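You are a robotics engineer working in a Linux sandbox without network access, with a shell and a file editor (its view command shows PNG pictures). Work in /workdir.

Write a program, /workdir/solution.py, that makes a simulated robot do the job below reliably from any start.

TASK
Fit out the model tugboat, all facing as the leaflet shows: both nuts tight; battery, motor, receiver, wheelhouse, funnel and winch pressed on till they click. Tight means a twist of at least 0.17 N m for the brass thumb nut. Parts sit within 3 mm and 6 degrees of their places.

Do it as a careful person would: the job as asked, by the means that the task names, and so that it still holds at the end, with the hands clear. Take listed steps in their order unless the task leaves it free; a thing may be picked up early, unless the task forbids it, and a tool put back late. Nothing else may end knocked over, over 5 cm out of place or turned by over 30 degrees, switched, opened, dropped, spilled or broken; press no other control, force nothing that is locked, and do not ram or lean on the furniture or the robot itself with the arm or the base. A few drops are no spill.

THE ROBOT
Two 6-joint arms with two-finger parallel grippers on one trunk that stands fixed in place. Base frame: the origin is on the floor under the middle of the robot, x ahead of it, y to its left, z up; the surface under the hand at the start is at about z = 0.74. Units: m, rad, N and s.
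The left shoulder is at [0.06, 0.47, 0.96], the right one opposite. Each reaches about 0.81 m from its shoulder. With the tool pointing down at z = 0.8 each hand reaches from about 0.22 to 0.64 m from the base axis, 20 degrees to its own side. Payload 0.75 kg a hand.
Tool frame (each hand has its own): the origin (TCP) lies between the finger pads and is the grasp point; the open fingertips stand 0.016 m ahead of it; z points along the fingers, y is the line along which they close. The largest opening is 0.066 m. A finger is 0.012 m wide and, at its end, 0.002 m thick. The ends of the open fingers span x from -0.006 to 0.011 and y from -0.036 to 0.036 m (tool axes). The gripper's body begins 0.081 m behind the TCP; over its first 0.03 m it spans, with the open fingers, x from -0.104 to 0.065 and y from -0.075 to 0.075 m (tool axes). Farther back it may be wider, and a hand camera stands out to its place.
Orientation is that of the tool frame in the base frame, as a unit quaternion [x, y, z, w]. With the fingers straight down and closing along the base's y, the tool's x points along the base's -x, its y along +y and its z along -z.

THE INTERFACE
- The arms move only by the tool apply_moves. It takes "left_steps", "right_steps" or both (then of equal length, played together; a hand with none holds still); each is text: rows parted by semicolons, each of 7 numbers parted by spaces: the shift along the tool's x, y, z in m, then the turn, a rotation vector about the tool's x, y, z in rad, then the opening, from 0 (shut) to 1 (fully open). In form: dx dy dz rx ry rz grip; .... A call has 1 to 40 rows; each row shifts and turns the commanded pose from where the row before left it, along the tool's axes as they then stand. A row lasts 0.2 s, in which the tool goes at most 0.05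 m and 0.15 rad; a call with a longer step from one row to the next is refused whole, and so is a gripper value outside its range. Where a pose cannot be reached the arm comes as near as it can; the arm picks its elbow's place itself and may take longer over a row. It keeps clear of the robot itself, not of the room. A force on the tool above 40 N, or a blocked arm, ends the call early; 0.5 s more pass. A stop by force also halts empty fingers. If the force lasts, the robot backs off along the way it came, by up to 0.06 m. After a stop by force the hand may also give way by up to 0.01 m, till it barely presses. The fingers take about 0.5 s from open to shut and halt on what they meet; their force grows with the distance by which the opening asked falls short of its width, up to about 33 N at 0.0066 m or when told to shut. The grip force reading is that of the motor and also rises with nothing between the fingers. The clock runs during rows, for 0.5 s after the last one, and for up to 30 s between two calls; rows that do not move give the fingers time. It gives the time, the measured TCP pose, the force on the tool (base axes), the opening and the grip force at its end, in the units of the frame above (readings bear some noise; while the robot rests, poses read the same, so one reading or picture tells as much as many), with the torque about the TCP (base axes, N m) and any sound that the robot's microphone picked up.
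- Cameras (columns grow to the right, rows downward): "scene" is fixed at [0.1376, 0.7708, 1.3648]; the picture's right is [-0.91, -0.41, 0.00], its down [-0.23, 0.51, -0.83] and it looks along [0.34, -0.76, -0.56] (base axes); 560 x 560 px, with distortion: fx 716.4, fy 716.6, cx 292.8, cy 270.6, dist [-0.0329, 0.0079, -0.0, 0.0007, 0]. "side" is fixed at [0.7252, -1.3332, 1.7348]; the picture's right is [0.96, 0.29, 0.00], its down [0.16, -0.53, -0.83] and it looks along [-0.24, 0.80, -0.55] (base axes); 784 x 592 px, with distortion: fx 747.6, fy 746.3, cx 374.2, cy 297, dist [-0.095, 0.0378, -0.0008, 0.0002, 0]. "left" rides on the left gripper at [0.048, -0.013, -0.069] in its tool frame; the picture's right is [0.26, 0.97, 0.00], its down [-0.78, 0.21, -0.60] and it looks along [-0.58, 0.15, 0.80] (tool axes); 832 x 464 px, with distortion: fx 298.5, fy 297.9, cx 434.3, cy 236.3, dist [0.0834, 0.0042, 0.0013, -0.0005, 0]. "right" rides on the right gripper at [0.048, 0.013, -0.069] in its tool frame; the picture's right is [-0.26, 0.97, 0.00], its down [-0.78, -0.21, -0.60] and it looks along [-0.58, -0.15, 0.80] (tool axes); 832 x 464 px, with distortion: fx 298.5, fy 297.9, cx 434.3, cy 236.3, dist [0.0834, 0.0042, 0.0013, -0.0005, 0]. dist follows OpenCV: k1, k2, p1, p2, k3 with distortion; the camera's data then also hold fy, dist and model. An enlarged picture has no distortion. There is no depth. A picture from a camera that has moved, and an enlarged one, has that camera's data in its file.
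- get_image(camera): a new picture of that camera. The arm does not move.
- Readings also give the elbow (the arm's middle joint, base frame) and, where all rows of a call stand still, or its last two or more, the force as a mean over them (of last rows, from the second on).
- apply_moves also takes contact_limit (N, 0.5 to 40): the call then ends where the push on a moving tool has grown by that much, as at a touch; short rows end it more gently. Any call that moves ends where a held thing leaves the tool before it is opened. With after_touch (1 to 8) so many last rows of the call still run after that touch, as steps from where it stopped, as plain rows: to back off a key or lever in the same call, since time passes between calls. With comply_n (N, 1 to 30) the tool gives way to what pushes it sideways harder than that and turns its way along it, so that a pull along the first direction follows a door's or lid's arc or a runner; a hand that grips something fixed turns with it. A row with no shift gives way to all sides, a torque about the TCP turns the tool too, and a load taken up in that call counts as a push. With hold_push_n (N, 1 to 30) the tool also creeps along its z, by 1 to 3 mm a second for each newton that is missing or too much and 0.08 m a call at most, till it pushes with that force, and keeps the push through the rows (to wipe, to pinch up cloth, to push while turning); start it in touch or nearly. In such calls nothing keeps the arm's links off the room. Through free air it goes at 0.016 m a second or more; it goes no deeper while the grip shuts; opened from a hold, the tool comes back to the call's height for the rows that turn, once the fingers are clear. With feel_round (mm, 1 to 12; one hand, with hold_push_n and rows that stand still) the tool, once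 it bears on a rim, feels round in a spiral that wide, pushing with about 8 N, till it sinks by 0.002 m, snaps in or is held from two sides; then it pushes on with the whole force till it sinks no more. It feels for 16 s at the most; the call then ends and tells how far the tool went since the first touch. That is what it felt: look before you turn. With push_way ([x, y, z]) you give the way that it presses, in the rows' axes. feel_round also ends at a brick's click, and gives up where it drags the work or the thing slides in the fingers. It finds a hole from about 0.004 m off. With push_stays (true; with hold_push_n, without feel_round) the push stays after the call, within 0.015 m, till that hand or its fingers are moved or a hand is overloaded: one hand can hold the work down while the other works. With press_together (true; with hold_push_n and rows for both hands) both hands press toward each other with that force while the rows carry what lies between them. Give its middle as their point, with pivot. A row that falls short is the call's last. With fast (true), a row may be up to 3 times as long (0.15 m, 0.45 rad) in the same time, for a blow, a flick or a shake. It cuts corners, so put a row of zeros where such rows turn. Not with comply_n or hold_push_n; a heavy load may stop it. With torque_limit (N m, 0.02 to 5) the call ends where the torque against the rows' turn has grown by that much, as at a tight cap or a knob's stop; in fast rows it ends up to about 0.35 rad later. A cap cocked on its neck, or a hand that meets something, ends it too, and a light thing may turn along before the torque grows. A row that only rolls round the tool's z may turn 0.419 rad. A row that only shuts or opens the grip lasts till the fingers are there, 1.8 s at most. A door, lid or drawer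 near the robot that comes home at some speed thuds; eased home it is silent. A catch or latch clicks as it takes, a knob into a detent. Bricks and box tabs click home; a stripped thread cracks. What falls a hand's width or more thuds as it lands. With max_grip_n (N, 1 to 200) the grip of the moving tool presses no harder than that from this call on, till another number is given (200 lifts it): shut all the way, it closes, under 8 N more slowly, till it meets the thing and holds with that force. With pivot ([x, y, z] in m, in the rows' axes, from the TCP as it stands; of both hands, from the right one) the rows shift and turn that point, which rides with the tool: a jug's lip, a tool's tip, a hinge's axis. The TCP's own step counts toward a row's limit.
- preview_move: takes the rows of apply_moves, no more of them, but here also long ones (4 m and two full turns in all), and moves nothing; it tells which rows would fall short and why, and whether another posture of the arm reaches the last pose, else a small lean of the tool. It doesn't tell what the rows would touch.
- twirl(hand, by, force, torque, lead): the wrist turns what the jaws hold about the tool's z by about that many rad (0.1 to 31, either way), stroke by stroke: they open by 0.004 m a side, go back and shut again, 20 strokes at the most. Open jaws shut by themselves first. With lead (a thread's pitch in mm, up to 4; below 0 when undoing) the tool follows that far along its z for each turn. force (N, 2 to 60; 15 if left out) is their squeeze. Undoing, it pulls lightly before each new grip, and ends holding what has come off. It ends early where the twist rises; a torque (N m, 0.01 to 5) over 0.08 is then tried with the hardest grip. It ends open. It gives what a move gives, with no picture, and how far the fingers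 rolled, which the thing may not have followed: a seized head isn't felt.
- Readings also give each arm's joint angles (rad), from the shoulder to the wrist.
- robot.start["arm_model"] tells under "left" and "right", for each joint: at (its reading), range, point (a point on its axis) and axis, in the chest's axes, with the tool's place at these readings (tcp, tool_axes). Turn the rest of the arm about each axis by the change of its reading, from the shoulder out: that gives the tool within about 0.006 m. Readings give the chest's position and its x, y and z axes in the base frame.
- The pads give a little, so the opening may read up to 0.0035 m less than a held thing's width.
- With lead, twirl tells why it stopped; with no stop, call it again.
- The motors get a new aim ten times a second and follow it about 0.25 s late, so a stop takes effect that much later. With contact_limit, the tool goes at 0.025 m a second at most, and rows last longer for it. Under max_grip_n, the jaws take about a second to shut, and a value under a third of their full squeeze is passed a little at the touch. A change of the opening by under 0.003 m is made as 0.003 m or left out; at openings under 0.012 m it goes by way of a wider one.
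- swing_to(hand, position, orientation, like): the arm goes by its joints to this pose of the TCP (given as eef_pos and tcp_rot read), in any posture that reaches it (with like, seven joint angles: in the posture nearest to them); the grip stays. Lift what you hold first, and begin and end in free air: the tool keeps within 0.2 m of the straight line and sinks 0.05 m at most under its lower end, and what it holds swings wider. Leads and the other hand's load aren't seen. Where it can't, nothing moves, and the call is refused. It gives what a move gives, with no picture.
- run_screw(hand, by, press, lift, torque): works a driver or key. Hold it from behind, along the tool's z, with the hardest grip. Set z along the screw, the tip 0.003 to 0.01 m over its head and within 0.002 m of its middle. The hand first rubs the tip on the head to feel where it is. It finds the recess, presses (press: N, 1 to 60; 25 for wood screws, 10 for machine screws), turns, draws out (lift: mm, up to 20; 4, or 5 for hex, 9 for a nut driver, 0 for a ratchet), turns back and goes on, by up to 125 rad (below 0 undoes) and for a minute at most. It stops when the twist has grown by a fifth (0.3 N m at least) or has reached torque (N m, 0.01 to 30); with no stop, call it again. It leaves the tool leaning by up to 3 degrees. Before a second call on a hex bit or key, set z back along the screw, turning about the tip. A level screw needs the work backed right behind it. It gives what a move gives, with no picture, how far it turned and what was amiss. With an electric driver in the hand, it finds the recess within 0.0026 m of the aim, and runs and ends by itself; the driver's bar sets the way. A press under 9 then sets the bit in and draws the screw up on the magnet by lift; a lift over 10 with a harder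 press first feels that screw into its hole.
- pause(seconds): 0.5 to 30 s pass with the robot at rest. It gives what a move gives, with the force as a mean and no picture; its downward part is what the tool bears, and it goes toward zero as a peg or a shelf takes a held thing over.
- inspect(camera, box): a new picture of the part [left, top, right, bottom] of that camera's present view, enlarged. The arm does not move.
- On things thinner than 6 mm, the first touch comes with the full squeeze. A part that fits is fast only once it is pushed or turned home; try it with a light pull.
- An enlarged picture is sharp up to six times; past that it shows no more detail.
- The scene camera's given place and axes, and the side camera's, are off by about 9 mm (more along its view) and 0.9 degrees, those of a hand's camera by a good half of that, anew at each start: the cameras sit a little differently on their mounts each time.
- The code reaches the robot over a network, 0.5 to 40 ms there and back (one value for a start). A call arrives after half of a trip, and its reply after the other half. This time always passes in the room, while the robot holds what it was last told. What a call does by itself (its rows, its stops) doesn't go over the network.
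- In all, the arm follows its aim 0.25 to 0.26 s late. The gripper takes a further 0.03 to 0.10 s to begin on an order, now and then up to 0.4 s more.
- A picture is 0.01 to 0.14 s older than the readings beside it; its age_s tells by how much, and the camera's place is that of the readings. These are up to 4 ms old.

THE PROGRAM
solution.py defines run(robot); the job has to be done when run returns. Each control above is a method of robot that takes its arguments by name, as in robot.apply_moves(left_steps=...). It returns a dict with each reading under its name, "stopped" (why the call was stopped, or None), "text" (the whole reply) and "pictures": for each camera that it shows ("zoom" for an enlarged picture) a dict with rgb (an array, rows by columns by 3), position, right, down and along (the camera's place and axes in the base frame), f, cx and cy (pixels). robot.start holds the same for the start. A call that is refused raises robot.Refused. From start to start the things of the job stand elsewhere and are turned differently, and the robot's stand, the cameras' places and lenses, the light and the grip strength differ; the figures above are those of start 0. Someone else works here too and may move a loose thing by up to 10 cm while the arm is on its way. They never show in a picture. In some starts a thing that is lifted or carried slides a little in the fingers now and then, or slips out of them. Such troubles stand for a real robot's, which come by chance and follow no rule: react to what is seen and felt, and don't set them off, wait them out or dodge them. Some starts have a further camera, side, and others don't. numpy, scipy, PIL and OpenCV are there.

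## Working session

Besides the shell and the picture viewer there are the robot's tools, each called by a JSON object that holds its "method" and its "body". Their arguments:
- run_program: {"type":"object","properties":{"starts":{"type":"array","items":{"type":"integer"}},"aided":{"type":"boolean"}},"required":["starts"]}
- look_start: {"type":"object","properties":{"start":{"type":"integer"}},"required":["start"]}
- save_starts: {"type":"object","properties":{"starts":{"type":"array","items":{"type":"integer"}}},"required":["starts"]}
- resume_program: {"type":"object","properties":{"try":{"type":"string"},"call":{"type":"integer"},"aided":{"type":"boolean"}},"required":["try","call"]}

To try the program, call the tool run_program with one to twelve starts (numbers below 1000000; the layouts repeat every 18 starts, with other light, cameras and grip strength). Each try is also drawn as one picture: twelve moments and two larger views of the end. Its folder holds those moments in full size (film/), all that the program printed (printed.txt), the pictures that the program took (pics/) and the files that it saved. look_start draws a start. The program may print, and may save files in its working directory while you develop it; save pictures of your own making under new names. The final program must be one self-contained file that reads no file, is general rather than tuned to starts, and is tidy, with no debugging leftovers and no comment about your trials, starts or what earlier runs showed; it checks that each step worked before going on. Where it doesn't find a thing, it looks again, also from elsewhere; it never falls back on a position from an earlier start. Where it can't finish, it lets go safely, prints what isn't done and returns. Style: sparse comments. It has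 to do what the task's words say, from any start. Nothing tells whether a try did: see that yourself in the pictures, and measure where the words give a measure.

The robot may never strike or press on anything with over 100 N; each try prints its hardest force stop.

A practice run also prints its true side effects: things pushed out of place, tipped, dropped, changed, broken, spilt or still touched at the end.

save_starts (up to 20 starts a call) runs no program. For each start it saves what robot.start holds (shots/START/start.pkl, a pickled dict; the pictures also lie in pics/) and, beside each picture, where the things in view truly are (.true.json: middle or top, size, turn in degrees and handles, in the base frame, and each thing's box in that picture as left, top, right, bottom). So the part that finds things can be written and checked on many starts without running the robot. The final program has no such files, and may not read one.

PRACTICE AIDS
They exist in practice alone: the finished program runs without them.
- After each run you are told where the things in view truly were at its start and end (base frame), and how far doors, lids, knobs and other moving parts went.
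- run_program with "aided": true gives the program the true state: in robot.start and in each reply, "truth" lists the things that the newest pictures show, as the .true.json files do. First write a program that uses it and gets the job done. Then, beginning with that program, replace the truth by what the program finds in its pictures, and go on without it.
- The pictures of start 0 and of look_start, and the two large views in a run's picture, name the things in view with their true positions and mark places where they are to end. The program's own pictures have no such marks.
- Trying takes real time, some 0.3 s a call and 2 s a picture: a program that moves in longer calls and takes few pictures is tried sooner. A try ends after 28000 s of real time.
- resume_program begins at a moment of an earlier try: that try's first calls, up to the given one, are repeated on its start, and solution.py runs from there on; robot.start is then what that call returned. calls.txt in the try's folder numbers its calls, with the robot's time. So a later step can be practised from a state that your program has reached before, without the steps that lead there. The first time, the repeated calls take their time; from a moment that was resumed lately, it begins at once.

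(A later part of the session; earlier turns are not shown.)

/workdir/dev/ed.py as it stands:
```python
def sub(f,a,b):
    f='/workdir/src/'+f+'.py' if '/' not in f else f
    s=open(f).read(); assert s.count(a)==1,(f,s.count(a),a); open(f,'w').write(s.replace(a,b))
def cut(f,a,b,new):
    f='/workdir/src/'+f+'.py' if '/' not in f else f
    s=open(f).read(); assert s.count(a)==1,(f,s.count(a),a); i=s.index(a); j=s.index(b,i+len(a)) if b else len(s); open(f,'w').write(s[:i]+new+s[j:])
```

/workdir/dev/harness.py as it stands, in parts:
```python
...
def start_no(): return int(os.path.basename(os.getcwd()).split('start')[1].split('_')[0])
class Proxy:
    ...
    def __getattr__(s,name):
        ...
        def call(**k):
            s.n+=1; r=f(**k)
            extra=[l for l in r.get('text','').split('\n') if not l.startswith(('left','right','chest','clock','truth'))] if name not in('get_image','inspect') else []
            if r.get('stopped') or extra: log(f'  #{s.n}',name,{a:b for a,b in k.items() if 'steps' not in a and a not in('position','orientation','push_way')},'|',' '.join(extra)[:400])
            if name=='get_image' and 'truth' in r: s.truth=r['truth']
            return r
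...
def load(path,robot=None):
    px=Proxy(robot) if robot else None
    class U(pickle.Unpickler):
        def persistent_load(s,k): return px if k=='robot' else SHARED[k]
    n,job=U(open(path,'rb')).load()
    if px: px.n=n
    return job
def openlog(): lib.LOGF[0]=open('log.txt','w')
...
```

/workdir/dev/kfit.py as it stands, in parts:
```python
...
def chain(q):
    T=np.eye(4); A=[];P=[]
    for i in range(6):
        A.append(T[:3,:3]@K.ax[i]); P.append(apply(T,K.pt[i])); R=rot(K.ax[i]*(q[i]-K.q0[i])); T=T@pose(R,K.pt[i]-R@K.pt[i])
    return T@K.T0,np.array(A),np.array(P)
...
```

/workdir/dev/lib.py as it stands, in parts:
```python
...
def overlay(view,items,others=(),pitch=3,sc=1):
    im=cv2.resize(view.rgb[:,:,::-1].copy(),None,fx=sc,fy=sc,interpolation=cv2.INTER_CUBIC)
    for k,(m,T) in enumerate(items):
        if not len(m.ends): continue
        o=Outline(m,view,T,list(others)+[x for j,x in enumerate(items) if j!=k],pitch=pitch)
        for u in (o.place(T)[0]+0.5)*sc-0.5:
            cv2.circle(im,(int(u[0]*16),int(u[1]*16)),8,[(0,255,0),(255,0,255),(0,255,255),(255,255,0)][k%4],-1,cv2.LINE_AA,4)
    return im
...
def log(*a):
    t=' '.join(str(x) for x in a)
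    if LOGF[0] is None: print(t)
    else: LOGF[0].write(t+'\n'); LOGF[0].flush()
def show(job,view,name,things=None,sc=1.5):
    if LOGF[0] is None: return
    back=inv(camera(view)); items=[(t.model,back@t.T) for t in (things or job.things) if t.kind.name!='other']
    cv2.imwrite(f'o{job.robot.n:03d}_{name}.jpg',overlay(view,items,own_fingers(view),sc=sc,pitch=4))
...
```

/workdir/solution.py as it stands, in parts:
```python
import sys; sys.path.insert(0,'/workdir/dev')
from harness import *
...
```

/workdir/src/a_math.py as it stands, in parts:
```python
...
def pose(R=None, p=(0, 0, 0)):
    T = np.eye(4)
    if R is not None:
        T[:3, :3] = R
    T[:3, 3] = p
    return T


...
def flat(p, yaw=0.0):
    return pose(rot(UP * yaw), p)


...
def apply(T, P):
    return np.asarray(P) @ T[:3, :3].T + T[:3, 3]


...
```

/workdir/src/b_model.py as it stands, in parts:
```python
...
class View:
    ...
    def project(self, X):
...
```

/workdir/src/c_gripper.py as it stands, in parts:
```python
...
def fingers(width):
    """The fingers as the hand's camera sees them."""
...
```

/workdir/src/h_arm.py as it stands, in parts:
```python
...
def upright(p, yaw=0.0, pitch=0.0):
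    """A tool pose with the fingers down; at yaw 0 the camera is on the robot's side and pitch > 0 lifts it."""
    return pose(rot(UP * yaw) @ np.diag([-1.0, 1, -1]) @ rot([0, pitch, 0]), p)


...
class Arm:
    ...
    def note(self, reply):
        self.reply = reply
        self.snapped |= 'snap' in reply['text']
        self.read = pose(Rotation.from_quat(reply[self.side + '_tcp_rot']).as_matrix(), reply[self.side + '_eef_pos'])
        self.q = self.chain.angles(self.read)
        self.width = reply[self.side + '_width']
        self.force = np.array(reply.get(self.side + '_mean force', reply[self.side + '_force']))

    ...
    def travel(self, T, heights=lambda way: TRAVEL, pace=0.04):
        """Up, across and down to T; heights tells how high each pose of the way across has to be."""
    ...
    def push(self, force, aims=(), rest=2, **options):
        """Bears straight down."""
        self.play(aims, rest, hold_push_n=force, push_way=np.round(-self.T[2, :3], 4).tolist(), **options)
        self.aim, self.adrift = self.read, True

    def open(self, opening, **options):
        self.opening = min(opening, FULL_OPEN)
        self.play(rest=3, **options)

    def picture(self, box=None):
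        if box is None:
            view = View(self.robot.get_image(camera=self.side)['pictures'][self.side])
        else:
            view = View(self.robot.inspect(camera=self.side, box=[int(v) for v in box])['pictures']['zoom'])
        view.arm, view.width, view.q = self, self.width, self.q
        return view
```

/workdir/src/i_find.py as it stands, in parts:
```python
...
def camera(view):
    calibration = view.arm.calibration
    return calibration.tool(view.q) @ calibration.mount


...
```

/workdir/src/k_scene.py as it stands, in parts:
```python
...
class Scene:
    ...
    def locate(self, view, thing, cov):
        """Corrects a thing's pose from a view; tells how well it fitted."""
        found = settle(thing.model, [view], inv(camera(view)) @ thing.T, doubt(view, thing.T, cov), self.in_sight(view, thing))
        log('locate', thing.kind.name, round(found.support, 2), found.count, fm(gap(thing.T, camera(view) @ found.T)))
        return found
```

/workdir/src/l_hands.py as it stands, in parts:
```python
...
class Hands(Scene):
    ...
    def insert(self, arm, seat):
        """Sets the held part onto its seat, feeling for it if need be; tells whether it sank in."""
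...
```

```bash
cd /workdir; sed -n '3p;20p;40p' v/mem.txt; cat > L.sh <<'E'
#!/bin/bash
# compact log: L.sh run pattern
grep -hE "^(=====|plan|room|TRUE|LOST|TROUBLE|again|misfit|onward|doubt|TIGHT|RIGHT|DONE)|#[0-9]+ " runs/$1/log.txt | grep -v "^ *\[" | sed -e 's/apply_moves //; s/the commanded pose.*//; s/ballast //; s/stopped in row/stop/; s/tool went since the first touch//; s/it sank and bears again, or is held from two sides/sank/' -e "s/{'hold_push_n': \([0-9]*\)}/p\1/; s/{'hold_push_n': 5, 'feel_round': 4}/feel/" | cut -c1-${2:-130} | awk '/^=====/{printf "\n"} {printf "%s | ", $0}' | tr -s ' '; echo
E
chmod +x L.sh; for k in 0 3 5 9; do echo "--- $k"; ./L.sh 024_start$k; done
```

```text
10:44:37 4/0.0 3/0.0 112/4.0 4/0.0 3/0.0 111/3.8 4/0.0 3/0.0 111/3.8 4/0.0 3/0.0 111/3.7
10:50:18 4/0.0 3/0.0 501/24.4 4/0.0 3/0.0 489/25.6 4/0.0 3/0.0 484/18.3
10:56:58 4/0.0 3/0.0 502/18.8 4/0.0 3/0.0 489/18.0
--- 0
misfit [ 0.6 1.1 12. ] | 
===== bar call 47 t 197 | plan deck left w 44 tilt 0 skew 0 cost 0.0 48.6 | room [-0.08 0. 0. ] -0.032 0.018 | plan hull left w 5 tilt 5 skew 0 cost 0.2 0.0 | plan bar right w 14 tilt 25 skew 0 cost 1.6 12.1 | onward inf inf | plan bar right w 14 tilt 25 skew 0 cost 1.7 12.1 | onward inf 11.5 | plan bar left w 14 tilt -25 skew 0 cost 2.0 5.4 | onward inf 4.9 | plan bar left w 44 tilt 5 skew 0 cost 0.0 0.9 | LOST the bar is not where it was | again [(np.float64(0.42777734442485094), array([[ 0. , -1. , 0. , 0.48 ], | plan bar left w 44 tilt 5 skew 0 cost 0.0 0.9 | LOST the bar is not where it was | again [(np.float64(0.4536532324488108), array([[ 0. , -1. , 0. , 0.48 ], | plan bar left w 44 tilt 5 skew 0 cost 0.0 0.9 | LOST the bar is not where it was | again [(np.float64(0.4502234502148928), array([[ 0. , -1. , 0. , 0.48 ], | plan bar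 left w 44 tilt 5 skew 0 cost 0.0 0.9 | onward 1.0 inf | #181 feel | the left : [-0.0024, 0.0023, -0.0045] stop 2 (left hand): sank; | TRUE bar [0.39 0.21 0. 1. ] tilt 0 | 
===== bar call 185 t 503 | plan bar right w 14 tilt 0 skew 0 cost 0.0 11.4 | onward inf 11.4 | plan bar left w 14 tilt -25 skew 0 cost 2.1 5.3 | onward inf 4.8 | plan bar left w 44 tilt 5 skew 0 cost 0.0 0.8 | LOST the bar is not where it was | again [(np.float64(0.4236052904019969), array([[ 0. , -1. , 0. , 0.48 ], | plan bar left w 44 tilt 5 skew 0 cost 0.0 0.8 | LOST the bar is not where it was | again [(np.float64(0.45526161500007717), array([[ 0. , -1. , 0. , 0.48 ], | plan bar left w 44 tilt 5 skew 0 cost 0.0 0.8 | LOST the bar is not where it was | again [(np.float64(0.41252884353413993), array([[ 0. , -1. , 0. , 0.48 ], | plan bar left w 44 tilt 5 skew 0 cost 0.0 0.8 | LOST the bar is not where it was | again [(np.float64(0.4221198095754783), array([[ 0. , -1. , 0. , 0.48 ], | plan bar left w 44 tilt 5 skew 0 cost 0.0 0.8 | LOST the bar is not where it was | again [(np.float64(0.4821606063462168), array([[ 0. , -1. , 0. , 0.48 ], | plan bar left w 44 tilt 5 skew 0 cost 0.0 0.8 | LOST the bar is not where it was | again [(np.float64(0.415943267009221), array([[ 0. , -1. , 0. , 0.48 ], | plan bar left w 44 tilt 5 skew 0 cost 0.0 0.8 | onward 0.8 inf | TRUE bar [0.39 0.21 0. 1. ] tilt 0 | TRUE bar [ 0.77 0.18 0. 180. ] tilt 0 | 
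===== battery call 288 t 762 | plan battery left w 56 tilt 0 skew 0 cost 0.0 0.2 | onward 0.3 inf | #312 p22 | heard: snap | TRUE battery [ 0.58 -0.12 0. 0. ] tilt 0 | 
===== motor call 315 t 811 | plan motor left w 26 tilt -15 skew 0 cost 0.6 5.2 | onward inf 5.0 | plan motor left w 26 tilt 5 skew 0 cost 0.0 1.0 | onward 0.9 inf | #356 feel | the left : [0.0, 0.0038, -0.0045] stop 2 (left hand): sank; | #372 p22 | heard: snap | TRUE motor [0.69 0.36 0. 0. ] tilt 0 | 
===== servo call 374 t 918 | plan servo right w 12 tilt 5 skew 10 cost 1.2 1.9 | onward 4.1 inf | TRUE servo [0.35 0.01 0. 0. ] tilt 0 | 
===== receiver call 401 t 963 | plan receiver left w 32 tilt 0 skew 0 cost 0.0 0.9 | onward 0.9 inf | #427 feel | the left : [-0.0013, 0.0012, -0.0035] stop 2 (left hand): sank; | #429 p22 | heard: snap | TRUE receiver [ -0.68 0.91 0. -180. ] tilt 0 | 
===== deck call 432 t 1028 | plan deck left w 44 tilt 0 skew 0 cost 2.8 0.2 | onward 0.2 inf | TRUE deck [-0. 0. -0. 0.] tilt 0 | 
--- 3
misfit [ 0.9 2.3 27.9] | 
===== bar call 47 t 181 | plan deck left w 44 tilt 0 skew 0 cost 0.0 46.9 | room [-0.092 0. 0. ] -0.022 0.035 | plan hull left w 5 tilt 0 skew 0 cost 0.0 0.0 | plan bar right w 14 tilt -35 skew 0 cost 2.7 7.1 | LOST the bar is not where it was | again [(np.float64(0.5962432763878184), array([[ 0.8660254, -0.5 , 0. , 0.633 ], | plan bar right w 14 tilt -35 skew 0 cost 2.7 7.1 | LOST the bar is not where it was | again [(np.float64(0.5657786352227381), array([[ 0.8660254, -0.5 , 0. , 0.633 ], | plan bar right w 14 tilt -35 skew 0 cost 2.7 7.1 | onward inf 6.1 | plan bar left w 44 tilt 5 skew 0 cost 1.1 0.8 | onward 0.6 inf | #137 feel | the left : [-0.0037, 0.0028, -0.0044] stop 2 (left hand): sank; | TRUE bar [ 0.36 0.26 0. 180. ] tilt 0 | 
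===== bar call 141 t 412 | plan bar right w 14 tilt -5 skew 0 cost 0.3 5.8 | onward inf 5.8 | plan bar left w 44 tilt 5 skew 0 cost 1.1 0.6 | onward 0.7 inf | TRUE bar [-0.2 0.2 0. 0. ] tilt 0 | TRUE bar [ 0.36 0.26 0. 180. ] tilt 0 | 
===== battery call 188 t 508 | plan battery left w 56 tilt 0 skew 0 cost 0.0 0.2 | onward 0.2 inf | #209 p14 | heard: snap | TRUE battery [ 0.54 -0.32 0. 0. ] tilt 0 | 
===== motor call 212 t 548 | plan motor left w 26 tilt 0 skew 0 cost 0.4 0.2 | onward inf inf | plan motor left w 26 tilt 0 skew 0 cost 0.3 0.2 | onward 0.2 inf | #257 p27 | heard: snap | #258 {} | stops so far: 1, the hardest at 40 N stop 1 (left hand): the force on the tool passed its limit at 40 N (the readings | #259 {} | stops so far: 1, the hardest at 40 N | TRUE motor [ 0.64 -0.51 0. 0. ] tilt 0 | 
===== servo call 260 t 623 | plan servo left w 23 tilt 40 skew 0 cost 3.5 7.0 | #261 {} | stops so far: 1, the hardest at 40 N | #262 swing_to {'hand': 'left'} | stops so far: 1, the hardest at 40 N | #263 {} | stops so far: 1, the hardest at 40 N | #264 {} | stops so far: 1, the hardest at 40 N | #266 {} | stops so far: 1, the hardest at 40 N | #267 {} | stops so far: 1, the hardest at 40 N | #268 {} | stops so far: 1, the hardest at 40 N | #269 {} | stops so far: 1, the hardest at 40 N | #270 {} | stops so far: 1, the hardest at 40 N | #271 {} | stops so far: 1, the hardest at 40 N | onward inf 5.6 | #273 {} | stops so far: 1, the hardest at 40 N | #274 {} | stops so far: 1, the hardest at 40 N | #275 {} | stops so far: 1, the hardest at 40 N | #276 {} | stops so far: 1, the hardest at 40 N | #277 {} | stops so far: 1, the hardest at 40 N | #278 {} | stops so far: 1, the hardest at 40 N | #279 {} | stops so far: 1, the hardest at 40 N | #280 p2 | stops so far: 1, the hardest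 at 40 N | #281 {} | stops so far: 1, the hardest at 40 N | #282 {} | stops so far: 1, the hardest at 40 N | plan servo left w 12 tilt 5 skew 0 cost 0.0 1.6 | #283 {} | stops so far: 1, the hardest at 40 N | #284 swing_to {'hand': 'left'} | stops so far: 1, the hardest at 40 N | #285 {} | stops so far: 1, the hardest at 40 N | #287 {} | stops so far: 1, the hardest at 40 N | #288 {} | stops so far: 1, the hardest at 40 N | #289 {} | stops so far: 1, the hardest at 40 N | #290 {} | stops so far: 1, the hardest at 40 N | #291 {} | stops so far: 1, the hardest at 40 N | #292 {} | stops so far: 1, the hardest at 40 N | #293 {} | stops so far: 1, the hardest at 40 N | onward 1.9 inf | #295 {} | stops so far: 1, the hardest at 40 N | #297 {} | stops so far: 1, the hardest at 40 N | #299 {} | stops so far: 1, the hardest at 40 N | #300 {} | stops so far: 1, the hardest at 40 N | #301 {} | stops so far: 1, the hardest at 40 N | #302 p3 | stops so far: 1, the hardest at 40 N | #303 feel | the left : [-0.0078, 0.0034, -0.0001] stops so far: 1, the hardest at 40 N | #304 p6 | stops so far: 1, the hardest at 40 N | #305 {} | stops so far: 1, the hardest at 40 N | #306 {} | stops so far: 1, the hardest at 40 N | TRUE servo [ 0.24 -0.47 0. 0. ] tilt 0 | 
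===== receiver call 307 t 745 | plan receiver left w 32 tilt 40 skew 10 cost 3.7 6.3 | #308 {} | stops so far: 1, the hardest at 40 N | #309 swing_to {'hand': 'left'} | stops so far: 1, the hardest at 40 N | #310 {} | stops so far: 1, the hardest at 40 N | #312 {} | stops so far: 1, the hardest at 40 N | #313 {} | stops so far: 1, the hardest at 40 N | #314 {} | stops so far: 1, the hardest at 40 N | #315 {} | stops so far: 1, the hardest at 40 N | #316 {} | stops so far: 1, the hardest at 40 N | #317 {} | stops so far: 1, the hardest at 40 N | #318 {} | stops so far: 1, the hardest at 40 N stop 6 (left hand): the held thing left the tool; | LOST the receiver is not where it was | #319 {} | stops so far: 1, the hardest at 40 N | #320 swing_to {'hand': 'left'} | stops so far: 1, the hardest at 40 N | #321 {} | stops so far: 1, the hardest at 40 N | #323 {} | stops so far: 1, the hardest at 40 N | #324 {} | stops so far: 1, the hardest at 40 N | again [(np.float64(0.6063938046688367), array([[-0.34202014, -0.93969262, 0. , 0.6 ], | plan receiver left w 32 tilt 35 skew 10 cost 3.9 5.8 | #326 {} | stops so far: 1, the hardest at 40 N | #327 {} | stops so far: 1, the hardest at 40 N | LOST the receiver is not where it was | #329 {} | stops so far: 1, the hardest at 40 N | #331 {} | stops so far: 1, the hardest at 40 N | again [(np.float64(0.6637258445073688), array([[-0.34202014, -0.93969262, 0. , 0.6 ], | plan receiver left w 32 tilt 40 skew 10 cost 3.5 6.3 | #333 {} | stops so far: 1, the hardest at 40 N | LOST the receiver is not where it was | #335 {} | stops so far: 1, the hardest at 40 N | #337 {} | stops so far: 1, the hardest at 40 N | again [(np.float64(0.6508300054572124), array([[-0.34202014, -0.93969262, 0. , 0.6 ], | plan receiver left w 32 tilt 40 skew 10 cost 3.5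 6.3 | #339 {} | stops so far: 1, the hardest at 40 N | LOST the receiver is not where it was | #341 {} | stops so far: 1, the hardest at 40 N | #343 {} | stops so far: 1, the hardest at 40 N | again [(np.float64(0.6655793019666278), array([[-0.34202014, -0.93969262, 0. , 0.6 ], | plan receiver left w 32 tilt 40 skew 10 cost 3.5 6.3 | #345 {} | stops so far: 1, the hardest at 40 N | LOST the receiver is not where it was | #347 {} | stops so far: 1, the hardest at 40 N | #349 {} | stops so far: 1, the hardest at 40 N | again [(np.float64(0.6612634036781114), array([[-0.34202014, -0.93969262, 0. , 0.6 ], | plan receiver left w 32 tilt 40 skew 10 cost 3.5 6.3 | #351 {} | stops so far: 1, the hardest at 40 N | LOST the receiver is not where it was | #353 {} | stops so far: 1, the hardest at 40 N | #355 {} | stops so far: 1, the hardest at 40 N | again [(np.float64(0.6564719272970289), array([[-0.34202014, -0.93969262, 0. , 0.6 ], | plan receiver left w 32 tilt 40 skew 10 cost 3.5 6.3 | #357 {} | stops so far: 1, the hardest at 40 N | #359 {} | stops so far: 1, the hardest at 40 N | #360 {} | stops so far: 1, the hardest at 40 N | #361 {} | stops so far: 1, the hardest at 40 N | #362 {} | stops so far: 1, the hardest at 40 N | #363 {} | stops so far: 1, the hardest at 40 N | #364 {} | stops so far: 1, the hardest at 40 N | #365 {} | stops so far: 1, the hardest at 40 N | onward 14.8 4.9 | #367 {} | stops so far: 1, the hardest at 40 N | #368 {} | stops so far: 1, the hardest at 40 N | #369 {} | stops so far: 1, the hardest at 40 N | #370 {} | stops so far: 1, the hardest at 40 N | #371 p2 | stops so far: 1, the hardest at 40 N | #372 {} | stops so far: 1, the hardest at 40 N | #373 {} | stops so far: 1, the hardest at 40 N | plan receiver left w 32 tilt 0 skew 0 cost 0.0 0.8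 | #374 {} | stops so far: 1, the hardest at 40 N | #375 swing_to {'hand': 'left'} | stops so far: 1, the hardest at 40 N | #376 {} | stops so far: 1, the hardest at 40 N | LOST the receiver is not where it was | #378 {} | stops so far: 1, the hardest at 40 N | #380 {} | stops so far: 1, the hardest at 40 N | again [(np.float64(0.6111206749112669), array([[-0.5 , -0.8660254, 0. , 0.336 ], | plan receiver left w 32 tilt 0 skew 0 cost 0.0 0.8 | #382 {} | stops so far: 1, the hardest at 40 N | #383 {} | stops so far: 1, the hardest at 40 N | LOST the receiver is not where it was | #385 {} | stops so far: 1, the hardest at 40 N | #387 {} | stops so far: 1, the hardest at 40 N | again [(np.float64(0.5971382933058558), array([[-0.5 , -0.8660254, 0. , 0.336 ], | plan receiver left w 32 tilt 0 skew 0 cost 0.0 0.8 | #389 {} | stops so far: 1, the hardest at 40 N | #390 {} | stops so far: 1, the hardest at 40 N | LOST the receiver is not where it was | #392 {} | stops so far: 1, the hardest at 40 N | #394 {} | stops so far: 1, the hardest at 40 N | again [(np.float64(0.6080540733075462), array([[-0.5 , -0.8660254, 0. , 0.336 ], | plan receiver left w 32 tilt 0 skew 0 cost 0.0 0.8 | #396 {} | stops so far: 1, the hardest at 40 N | #397 {} | stops so far: 1, the hardest at 40 N | LOST the receiver is not where it was | #399 {} | stops so far: 1, the hardest at 40 N | #401 {} | stops so far: 1, the hardest at 40 N | again [(np.float64(0.610163241717597), array([[-0.5 , -0.8660254, 0. , 0.336 ], | plan receiver left w 32 tilt 0 skew 0 cost 0.0 0.8 | #403 {} | stops so far: 1, the hardest at 40 N | #404 {} | stops so far: 1, the hardest at 40 N | LOST the receiver is not where it was | 
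--- 5
misfit [ 1.6 3.8 21.2] | 
===== bar call 44 t 176 | plan deck left w 44 tilt 0 skew 0 cost 0.0 47.0 | room [-0.088 0. 0. ] -0.042 0.013 | plan hull left w 5 tilt 0 skew 0 cost 0.0 0.0 | plan bar right w 14 tilt 30 skew 0 cost 2.0 7.6 | #96 {} | stops so far: 1, the hardest at 40 N stop 1 (right hand): the force on the tool passed its limit at 40 N (the readings | #97 {} | stops so far: 1, the hardest at 40 N | #98 {} | stops so far: 1, the hardest at 40 N | TROUBLE the fingers missed the bar | 
--- 9
misfit [ 0.8 1.4 10.2] | 
===== bar call 47 t 182 | plan deck right w 44 tilt 0 skew 0 cost 0.0 46.9 | room [-0.088 0. 0. ] -0.035 0.017 | plan hull right w 5 tilt 5 skew 0 cost 0.1 0.0 | plan bar right w 44 tilt 5 skew 0 cost 0.0 1.1 | onward 0.9 inf | TRUE bar [ 0.39 0.21 0. 180. ] tilt 0 | 
===== bar call 111 t 300 | plan bar right w 44 tilt 5 skew 0 cost 0.0 0.8 | onward 0.7 inf | TRUE bar [ 0.39 0.21 0. 180. ] tilt 0 | TRUE bar [-0.23 0.15 0. 0. ] tilt 0 | 
===== battery call 138 t 346 | plan battery left w 56 tilt 5 skew 0 cost 0.0 1.9 | onward 2.1 inf | #164 p27 | heard: snap | TRUE battery [-0.41 -0.15 0. 0. ] tilt 0 | 
===== motor call 167 t 396 | plan motor left w 26 tilt 25 skew 0 cost 1.1 7.0 | onward 6.7 9.9 | #190 p27 | heard: snap | #191 {} | stops so far: 1, the hardest at 40 N stop 1 (left hand): the force on the tool passed its limit at 40 N (the readings | #192 {} | stops so far: 1, the hardest at 40 N | TRUE motor [ 0.64 -0.32 0. 0. ] tilt 0 | 
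===== servo call 193 t 452 | plan servo right w 23 tilt 5 skew 0 cost 0.0 2.1 | #194 {} | stops so far: 1, the hardest at 40 N | #195 swing_to {'hand': 'left'} | stops so far: 1, the hardest at 40 N | #196 {} | stops so far: 1, the hardest at 40 N | #197 {} | stops so far: 1, the hardest at 40 N | #199 {} | stops so far: 1, the hardest at 40 N | #200 {} | stops so far: 1, the hardest at 40 N | #201 {} | stops so far: 1, the hardest at 40 N | #202 {} | stops so far: 1, the hardest at 40 N | #203 {} | stops so far: 1, the hardest at 40 N | #204 {} | stops so far: 1, the hardest at 40 N | #205 {} | stops so far: 1, the hardest at 40 N | onward 2.3 inf | #207 {} | stops so far: 1, the hardest at 40 N | #209 {} | stops so far: 1, the hardest at 40 N | #211 {} | stops so far: 1, the hardest at 40 N | #212 {} | stops so far: 1, the hardest at 40 N | #213 {} | stops so far: 1, the hardest at 40 N | #214 p3 | stops so far: 1, the hardest at 40 N | #215 feel | the right : [-0.0001, 0.0001, -0.0066] stops so far: 1, the hardest at 40 N stop 2 (right hand): sank; | #216 p6 | stops so far: 1, the hardest at 40 N | #217 {} | stops so far: 1, the hardest at 40 N | #218 {} | stops so far: 1, the hardest at 40 N | TRUE servo [-0.15 0.48 0. 0. ] tilt 0 | 
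===== receiver call 219 t 507 | plan receiver left w 32 tilt 0 skew 0 cost 0.0 1.4 | #220 {} | stops so far: 1, the hardest at 40 N | #221 swing_to {'hand': 'right'} | stops so far: 1, the hardest at 40 N | #222 {} | stops so far: 1, the hardest at 40 N | #223 {} | stops so far: 1, the hardest at 40 N | #225 {} | stops so far: 1, the hardest at 40 N | #226 {} | stops so far: 1, the hardest at 40 N | #227 {} | stops so far: 1, the hardest at 40 N | #228 {} | stops so far: 1, the hardest at 40 N | #229 {} | stops so far: 1, the hardest at 40 N | #230 {} | stops so far: 1, the hardest at 40 N | #231 {} | stops so far: 1, the hardest at 40 N | onward 1.3 inf | #233 {} | stops so far: 1, the hardest at 40 N | #235 {} | stops so far: 1, the hardest at 40 N | #237 {} | stops so far: 1, the hardest at 40 N | #238 {} | stops so far: 1, the hardest at 40 N | #239 {} | stops so far: 1, the hardest at 40 N | #240 {} | stops so far: 1, the hardest at 40 N | #241 {} | stops so far: 1, the hardest at 40 N | #242 p3 | stops so far: 1, the hardest at 40 N | #243 feel | the left : [-0.0023, 0.0024, -0.004] stops so far: 1, the hardest at 40 N stop 2 (left hand): sank; | #244 p14 | stops so far: 1, the hardest at 40 N | #245 p22 | stops so far: 1, the hardest at 40 N | #246 p27 | heard: snap stops so far: 1, the hardest at 40 N | #247 {} | stops so far: 1, the hardest at 40 N | #248 {} | stops so far: 1, the hardest at 40 N | TRUE receiver [ 0.55 -0. 0. 180. ] tilt 0 | 
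===== deck call 249 t 570 | plan deck right w 44 tilt 0 skew 0 cost 0.4 0.1 | #250 {} | stops so far: 1, the hardest at 40 N | #251 swing_to {'hand': 'left'} | stops so far: 1, the hardest at 40 N | #252 {} | stops so far: 1, the hardest at 40 N | #253 {} | stops so far: 1, the hardest at 40 N | #255 {} | stops so far: 1, the hardest at 40 N | #257 {} | stops so far: 1, the hardest at 40 N | #258 {} | stops so far: 1, the hardest at 40 N | #259 {} | stops so far: 1, the hardest at 40 N | #260 {} | stops so far: 1, the hardest at 40 N | #261 {} | stops so far: 1, the hardest at 40 N | #262 {} | stops so far: 1, the hardest at 40 N | #263 {} | stops so far: 1, the hardest at 40 N | onward 0.1 inf | #265 {} | stops so far: 1, the hardest at 40 N | #267 {} | stops so far: 1, the hardest at 40 N | #268 {} | stops so far: 1, the hardest at 40 N | #269 {} | stops so far: 1, the hardest at 40 N | #270 p3 | stops so far: 1, the hardest at 40 N | #271 p6 | stops so far: 1, the hardest at 40 N | #272 {} | stops so far: 1, the hardest at 40 N | #273 {} | stops so far: 1, the hardest at 40 N | TRUE deck [-1.03 0.96 -0. 0. ] tilt 0 | 
```

```bash
cd /workdir; python3 - <<'E'
import sys; sys.path.insert(0,'/workdir/dev')
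from ed import *
sub('/workdir/dev/harness.py',"'clock','truth'))","'clock','truth','stops so'))")
E
grep -B2 "^LOST" runs/024_start0/log.txt | grep -v "^--" | grep -v LOST | head -8; echo; grep -v "stops so far: 1, the hardest at 40 N$" runs/024_start3/log.txt | grep -B2 "^LOST" | grep -v "^--" | grep -v LOST | head -16 | cut -c1-200; echo; tail -14 runs/024_start5/log.txt | cut -c1-330; grep -v "stops so far: 1, the hardest at 40 N$" runs/024_start3/log.txt | grep -A14 "===== receiver" | cut -c1-200;  grep -v "stops so far: 1, the hardest at 40 N$" runs/024_start3/log.txt | grep -B12 -A9 "#258" | cut -c1-330
```

```text
likeness ballast bar 0.5
locate ballast bar 0.19 114 [-0.27  2.33 -0.02 -0.   -0.01 -3.75]
likeness ballast bar 0.5
locate ballast bar 0.2 116 [-1.59  1.18 -0.   -0.   -0.01 -3.47]
likeness ballast bar 0.51
locate ballast bar 0.27 109 [ 2.69 -9.39  0.23  0.02  0.01 -5.21]
likeness ballast bar 0.53
locate ballast bar 0.2 118 [-0.38  2.03 -0.03  0.01 -0.01 -3.14]

likeness ballast bar 0.35
locate ballast bar 0.14 116 [-0.5  -0.89 -0.04  0.    0.01 -1.06]
likeness ballast bar 0.34
locate ballast bar 0.12 116 [-1.08  0.27 -0.04  0.   -0.01 -0.75]
shut 0.0314 0.032 [ 0.26 -0.14  0.16 -0.12  0.01 -0.3 ]
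  #318 apply_moves {} | stops so far: 1, the hardest at 40 N stopped in row 6 (left hand): the held thing left the tool; the commanded pose is now the measured one
likeness receiver 0.53
locate receiver 0.27 111 [ 1.42 -2.45 -0.06  0.01 -0.    1.51]
likeness receiver 0.54
locate receiver 0.22 115 [ 0.79 -3.18 -0.    0.    0.01 -0.77]
likeness receiver 0.55
locate receiver 0.29 127 [-0.21 -0.57 -0.07 -0.    0.01  1.48]
likeness receiver 0.53
locate receiver 0.3 125 [-0.1  -0.59 -0.05 -0.    0.01  1.75]
likeness receiver 0.54
locate receiver 0.28 128 [-0.21 -0.65 -0.08 -0.    0.02  1.67]

   lower [-0.4 -1.5 19.1] [ 0.9 -1.2 -0.2]
   lower [ 2.6  0.8 11.2] [ 0.1 -0.4 -0. ]
   lower [0.9 0.7 5.7] [ 0.5 -0.6  0.1]
   lower [0.9 0.6 5.2] [ 0.7 -0.5 -0.3]
   lower [1.2 0.7 5.1] [ 0.6 -0.5 -0.1]
   lower [1.3 0.8 5.1] [ 0.4 -0.5  0.4]
   lower [1.3 0.8 4.9] [ 0.1 -0.7  0. ]
   lower [1.5 0.7 4.9] [ 0.4 -0.4 -0.1]
   lower [1.6 0.7 4.8] [ 0.2 -0.2  0. ]
  #96 apply_moves {} | stops so far: 1, the hardest at 40 N stopped in row 1 (right hand): the force on the tool passed its limit at 40 N (the readings are from after the stop); the commanded pose is now the measured one
shut 0.0222 0.014 [ 4.67  0.83 -4.23  0.49 -0.26 -0.3 ]
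  #97 apply_moves {} | stops so far: 1, the hardest at 40 N
  #98 apply_moves {} | stops so far: 1, the hardest at 40 N
TROUBLE the fingers missed the ballast bar
===== receiver call 307 t 745
plan receiver left w 32 tilt 40 skew 10 cost 3.7 6.3
likeness receiver 0.74
locate receiver 0.77 129 [ 0.34 -0.31  0.91 -0.02  0.11 -2.73]
   lower [-1.2 -0.4 35.9] [ 1.5 -1.2 -2.1]
   lower [-1.6  1.6 12.5] [ 0.1 -0.3 -0.7]
   lower [1.  1.2 5.4] [ 0.4  0.1 -0.2]
   lower [ 1.3 -1.3  2.7] [0.  0.4 0. ]
   lower [ 0.4 -0.6  1.5] [-0.2 -0.   0.1]
   lower [ 0.1 -0.4  0.3] [-0.2  0.  -0. ]
shut 0.0314 0.032 [ 0.26 -0.14  0.16 -0.12  0.01 -0.3 ]
  #318 apply_moves {} | stops so far: 1, the hardest at 40 N stopped in row 6 (left hand): the held thing left the tool; the commanded pose is now the measured one
LOST the receiver is not where it was
again [(np.float64(0.6063938046688367), array([[-0.34202014, -0.93969262,  0.        ,  0.6       ],
       [ 0.93969262, -0.34202014,  0.        ,  0.025     ],
   lower [-0.5 -0.4  4.8] [-0.1 -0.4  0.2]
   lower [-0.4 -0.2  2.6] [-0.3  0.  -0.1]
   lower [-1.1  0.4 -0.1] [-0.6 -0.2 -0.1]
   lower [ 0.5 -0.3  0. ] [-0.2  0.   0.1]
   lower [ 0.4 -0.2 -0.2] [-0.2  0.   0.1]
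at [ 0.26  0.42  7.54 -0.16 -0.01 -0.09] [ 0.14  0.43 -0.18]
at [ 0.66  0.27  2.45 -0.07 -0.09 -0.07] [-0.05 -0.42  0.82]
at [ 0.66  0.27  2.45 -0.07 -0.09 -0.07] [-0.05 -0.42  0.82]
pressed 14 [378.3 122.5 797.7] [-4.71  4.57 15.59]
pressed 22 [378.5 122.4 797.6] [-6.32  6.66 20.6 ]
  #257 apply_moves {'hold_push_n': 27} | heard: snap
pressed 27 [378.3 121.8 795.4] [-9.09  9.13 25.12]
  #258 apply_moves {} | stops so far: 1, the hardest at 40 N stopped in row 1 (left hand): the force on the tool passed its limit at 40 N (the readings are from after the stop); the commanded pose is now the measured one
locate hull 0.52 513 [ 1.59  0.04 -0.23  0.09 -0.03 -0.18]
locate motor 0.67 163 [-0.23  0.28 -0.79  0.72 -0.01 -0.27]
TRUE motor [ 0.64 -0.51  0.    0.  ] tilt 0
== checkpoint done_260 call 260
===== servo call 260 t 623
plan servo left w 23 tilt 40 skew 0 cost 3.5 7.0
likeness servo 0.6
locate servo 0.62 74 [ 0.54 -0.74  0.07  0.02 -0.    6.94]
   lower [ 0.9  0.3 43.7] [ 2.2 -1.2 -2.2]
```

```bash
cd /workdir; grep -B3 -A3 "lower \[-0.4 -1.5 19.1\]" runs/024_start5/log.txt | cut -c1-200; python3 - <<'E'
import json,glob,os
for r,xy in (('024_start0',(0.48,None)),('024_start3',(0.633,None))):
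    for f in sorted(glob.glob(f'/workdir/runs/{r}/pics/*.json'))[24:48]:
        d=json.load(open(f)); print(os.path.basename(f)[:-5],d['position'],end='; ')
    print()
E
ls runs/024_start5/o*
```

```text
likeness ballast bar 0.48
locate ballast bar 0.46 106 [-1.62  0.46  0.14 -0.    0.01 -2.42]
   lower [ 1.7 -5.  35.6] [ 1.4 -0.7 -2.2]
   lower [-0.4 -1.5 19.1] [ 0.9 -1.2 -0.2]
   lower [ 2.6  0.8 11.2] [ 0.1 -0.4 -0. ]
   lower [0.9 0.7 5.7] [ 0.5 -0.6  0.1]
   lower [0.9 0.6 5.2] [ 0.7 -0.5 -0.3]
060_left [0.5804, 0.3433, 1.0069]; 064_left [0.322, -0.0088, 0.8795]; 072_left [0.3193, -0.0076, 0.8554]; 083_left [0.2724, -0.0084, 0.8745]; 088_left [0.4339, 0.0225, 0.9494]; 103_left [0.3406, 0.0144, 0.956]; 107_right [0.6274, -0.1443, 0.8824]; 116_right [0.6273, -0.1425, 0.8707]; 130_right [0.6262, -0.1412, 0.8841]; 137_right [0.6276, -0.1434, 0.8686]; 152_left [0.2543, -0.0883, 0.8433]; 160_left [0.2536, -0.0885, 0.829]; 174_left [0.5156, 0.3335, 0.8735]; 177_left [0.4622, 0.2901, 1.0415]; 179_left [0.5273, 0.4049, 1.0268]; 181_left [0.5158, 0.335, 0.8725]; 184_left [0.4636, 0.2887, 1.0422]; 186_left [0.5286, 0.4043, 1.0269]; 188_left [0.5155, 0.3324, 0.873]; 191_left [0.462, 0.2904, 1.0425]; 193_left [0.527, 0.4052, 1.028]; 195_left [0.5147, 0.3363, 0.8726]; 202_left [0.5138, 0.332, 0.8613]; 205_left [0.4685, 0.0769, 0.9398]; 
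061_left [0.6246, 0.293, 1.0272]; 064_left [0.3082, 0.0687, 0.8772]; 073_left [0.3089, 0.0693, 0.8528]; 083_left [0.2647, 0.069, 0.8741]; 088_left [0.4325, 0.1345, 0.9444]; 103_left [0.3307, 0.128, 0.9466]; 107_right [0.5541, -0.0929, 0.8293]; 109_right [0.448, -0.0864, 1.0062]; 112_right [0.517, -0.2074, 1.0059]; 115_right [0.553, -0.0937, 0.833]; 117_right [0.4474, -0.0874, 1.0069]; 119_right [0.5169, -0.2074, 1.0058]; 122_right [0.5554, -0.0916, 0.8313]; 129_right [0.5577, -0.0957, 0.8232]; 144_left [0.3292, -0.0779, 0.8664]; 152_left [0.33, -0.0763, 0.8543]; 156_left [0.4458, 0.2021, 0.931]; 158_left [0.4443, 0.2008, 0.8945]; 168_left [0.4389, 0.2031, 0.9179]; 175_right [0.4073, -0.1012, 0.866]; 183_right [0.3982, -0.0994, 0.8507]; 197_left [0.3303, -0.0777, 0.8676]; 207_left [0.3285, -0.0785, 0.8554]; 209_left [0.3011, 0.1734, 0.9323]; 
runs/024_start5/o047_lying.jpg
runs/024_start5/o055_held.jpg
runs/024_start5/o068_lying.jpg
runs/024_start5/o085_lying.jpg
```

```bash
cd /workdir; python3 - <<'E'
import cv2,numpy as np
fs=['024_start0/pics/174_left.png','024_start3/pics/107_right.png','024_start5/o085_lying.jpg']
ims=[cv2.resize(cv2.imread('runs/'+f),(832,464))[40:330,230:640] for f in fs]
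import glob
L=sorted(glob.glob('runs/024_start3/pics/*.png')); print(L[-24:]); ims+=[cv2.imread(f)[40:330,230:640] for f in (L[-1],L[-14],L[-17])]
cv2.imwrite('v/a.png',np.vstack([np.hstack(ims[:3]),np.hstack(ims[3:])]))
E
```

```text
['runs/024_start3/pics/382_left.png', 'runs/024_start3/pics/385_left.png', 'runs/024_start3/pics/387_left.png', 'runs/024_start3/pics/389_left.png', 'runs/024_start3/pics/391_left.png', 'runs/024_start3/pics/393_left.png', 'runs/024_start3/pics/396_left.png', 'runs/024_start3/pics/398_left.png', 'runs/024_start3/pics/400_left.png', 'runs/024_start3/pics/402_left.png', 'runs/024_start3/pics/410_left.png', 'runs/024_start3/pics/422_left.png', 'runs/024_start3/pics/424_left.png', 'runs/024_start3/pics/426_left.png', 'runs/024_start3/pics/429_left.png', 'runs/024_start3/pics/432_left.png', 'runs/024_start3/pics/434_left.png', 'runs/024_start3/pics/437_left.png', 'runs/024_start3/pics/439_left.png', 'runs/024_start3/pics/441_left.png', 'runs/024_start3/pics/444_left.png', 'runs/024_start3/pics/446_left.png', 'runs/024_start3/pics/449_left.png', 'runs/024_start3/pics/452_left.png']
```

View /workdir/v/a.png

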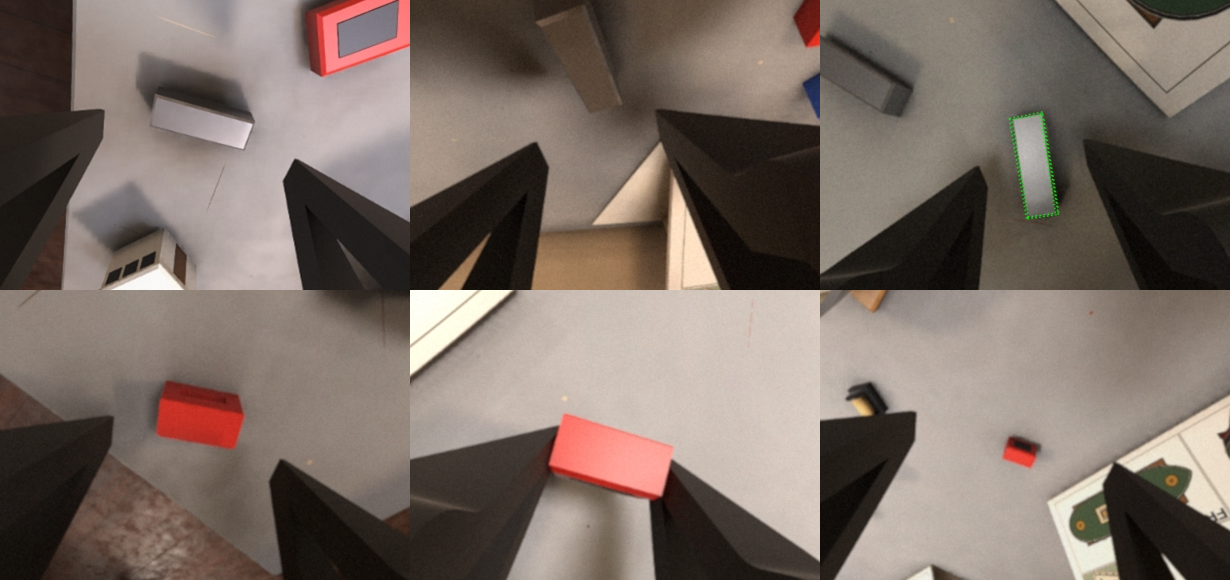

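```bash
cd /workdir; python3 - <<'E'
import cv2,numpy as np,glob
a=cv2.imread('runs/024_start5/film.png'); print(a.shape); cv2.imwrite('v/a.png',a[400:])
E
```

```text
(1000, 1280, 3)
```

View /workdir/v/a.png

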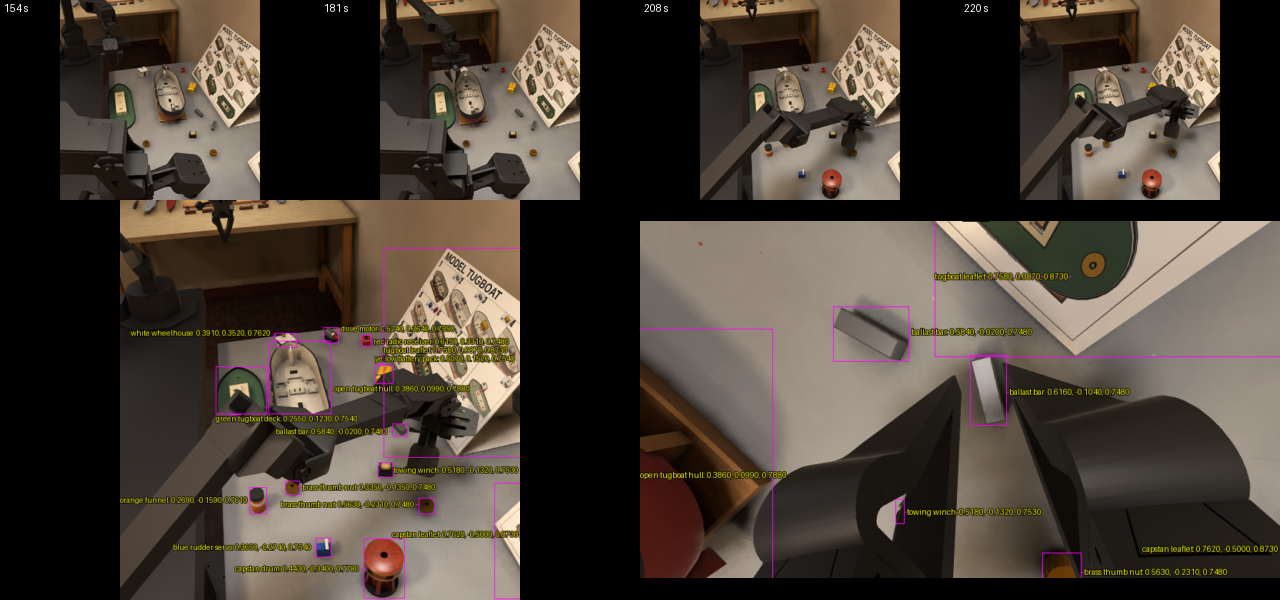

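```bash
cd /workdir; cat > solution.py <<'E'
import sys; sys.path.insert(0,'/workdir/dev')
from harness import *
def run(robot):
    openlog(); job=load(f'/workdir/runs/024_start{start_no()}/found.pkl',robot); arm=job.arms[1]; arm.note(robot.start); log(arm.force,arm.T)
    v=arm.picture(); bar=[t for t in job.things if t.kind is BAR and t.T[1,3]<-.07][0]; bar.T=flat((.617,-.105,.74),56*DEG); f=job.locate(v,bar,SLID); bar.T=camera(v)@f.T; log(bar.T); show(job,v,'x',[bar])
    s=View(robot.start['pictures']['scene']) if 'scene' in robot.start.get('pictures',{}) else View(robot.get_image(camera='scene')['pictures']['scene'])
    u=s.project(apply(inv(s.given),arm.T[:3,3])); cv2.imwrite('z.png',robot.inspect(camera='scene',box=[int(u[0]-90),int(u[1]-80),int(u[0]+70),int(u[1]+80)])['pictures']['zoom']['rgb'][:,:,::-1])
E
```

```text
(no output)
```

{"method": "resume_program", "body": {"try": "024_start5", "call": 92}}

```text
start 5: the program ran to its end; ended at 213 s after 3 calls; force stops 0; side effects: none; picture: runs/025_start5/film.png
truly, at the start (base frame, m): open tugboat hull middle [0.474, 0.096, 0.788], turned -94.0 degrees; green tugboat deck middle [0.299, 0.121, 0.754], turned -90.0 degrees; blue rudder servo middle [0.365, -0.274, 0.754], turned -8.0 degrees; ballast bar middle [0.617, -0.105, 0.748], turned 56.0 degrees; ballast bar middle [0.584, -0.02, 0.748], turned -73.0 degrees; yellow battery pack middle [0.607, 0.152, 0.754], turned -121.0 degrees; drive motor middle [0.524, 0.364, 0.755], turned -67.0 degrees; red radio receiver middle [0.615, 0.331, 0.748], turned -11.0 degrees; brass thumb nut middle [0.563, -0.231, 0.748], turned -55.0 degrees; brass thumb nut middle [0.335, -0.135, 0.748], turned -30.0 degrees; white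 wheelhouse middle [0.391, 0.352, 0.762], turned -69.0 degrees; orange funnel middle [0.269, -0.159, 0.761], turned 133.0 degrees; towing winch middle [0.518, -0.132, 0.753], turned 74.0 degrees; capstan drum middle [0.443, -0.34, 0.778], turned -90.0 degrees
truly, at the end (base frame, m): open tugboat hull middle [0.386, 0.099, 0.788], turned -92.0 degrees; green tugboat deck middle [0.255, 0.123, 0.754], turned -89.0 degrees; blue rudder servo middle [0.365, -0.274, 0.754], turned -8.0 degrees; ballast bar middle [0.617, -0.105, 0.748], turned 56.0 degrees; ballast bar middle [0.584, -0.02, 0.748], turned -73.0 degrees; yellow battery pack middle [0.607, 0.152, 0.754], turned -121.0 degrees; drive motor middle [0.524, 0.364, 0.755], turned -67.0 degrees; red radio receiver middle [0.615, 0.331, 0.748], turned -11.0 degrees; brass thumb nut middle [0.563, -0.231, 0.748], turned -55.0 degrees; brass thumb nut middle [0.335, -0.135, 0.748], turned -30.0 degrees; white wheelhouse middle [0.391, 0.352, 0.762], turned -69.0 degrees; orange funnel middle [0.269, -0.159, 0.761], turned 133.0 degrees; towing winch middle [0.518, -0.132, 0.753], turned 74.0 degrees; tugboat leaflet middle [0.758, 0.087, 0.873], turned -87.0 degrees; capstan drum middle [0.443, -0.34, 0.778], turned -90.0 degrees; capstan leaflet middle [0.762, -0.5, 0.873], turned -90.0 degrees
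```

```bash
cd /workdir; cat runs/025_start5/log.txt; python3 - <<'E'
import cv2,numpy as np,glob
a=cv2.imread(glob.glob('runs/025_start5/o*jpg')[0])[:600,300:1000]; b=cv2.resize(cv2.imread('runs/025_start5/z.png'),(600,600)); cv2.imwrite('v/a.png',np.hstack([a,b]))
E
```

```text
[-7.44 -5.08 12.68] [[ 0.46808803  0.84429135  0.26089406  0.61251329]
 [ 0.73572367 -0.53588096  0.41417663 -0.10342178]
 [ 0.4894939  -0.00192519 -0.87200459  0.76528072]
 [ 0.          0.          0.          1.        ]]
locate ballast bar 0.49 142 [ 4.91  3.1   1.97 -6.85  1.34  0.16]
[[ 0.55786098 -0.82546354 -0.0860295   0.61717834]
 [ 0.8296025   0.55170256  0.08593003 -0.09919291]
 [-0.02346941 -0.11930729  0.99257995  0.74197162]
 [ 0.          0.          0.          1.        ]]
```

View /workdir/v/a.png

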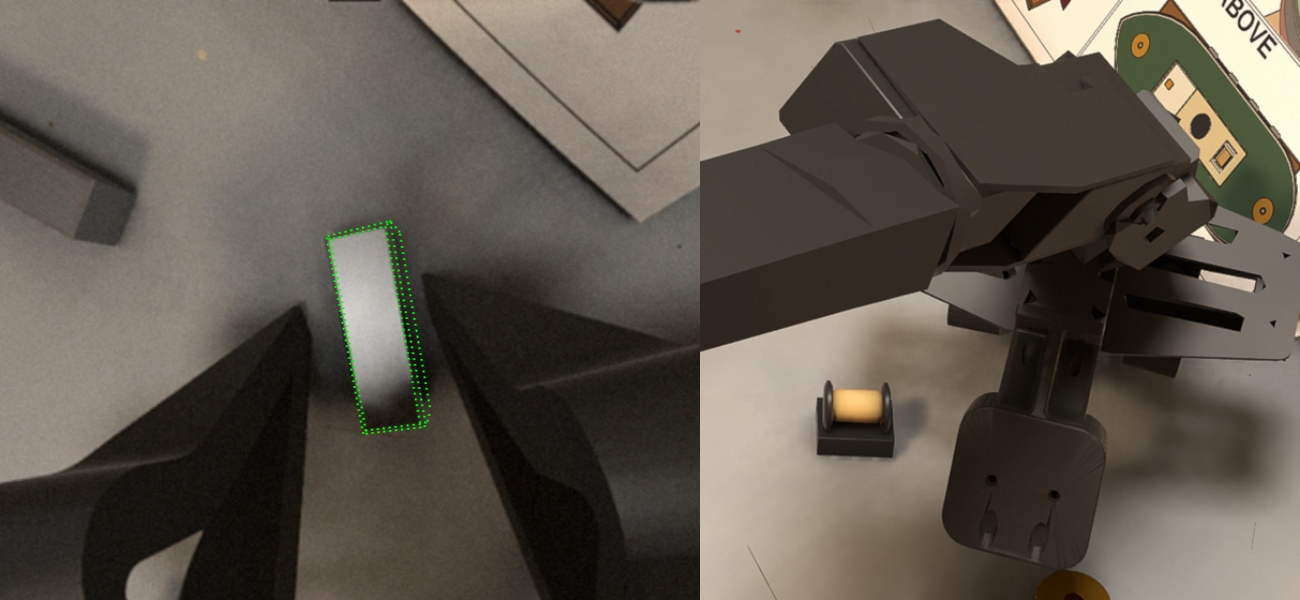

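```bash
cd /workdir; cat > solution.py <<'E'
import sys; sys.path.insert(0,'/workdir/dev')
from harness import *
def run(robot):
    openlog(); job=load(f'/workdir/runs/024_start{start_no()}/found.pkl',robot); arm=job.arms[1]; arm.note(robot.start); T=arm.T; arm.adrift=True; arm.aim=arm.read; arm.opening=.022
    log(np.round(arm.q,3),arm.chain.limits.T, np.round(arm.calibration.x,4))
    v=arm.picture(); m=fingers(round(v.width,4)); cv2.imwrite('f.jpg',overlay(v,[(m,inv(arm.calibration.mount))]))
    for p,S in (((.6125,-.1034),T),((.62,-.17),T),((.52,-.04),T),((.43,-.17),T),((.43,-.17),upright((0,0,0)))):
        arm.travel(pose(S[:3,:3],(*p,.79)),lambda w:.86); arm.push(3,rest=16); log(p,np.round(arm.T[:3,3],4),'low',round(apply(arm.T,FINGER_POINTS)[:,2].min(),4),arm.force)
E
```

```text
(no output)
```

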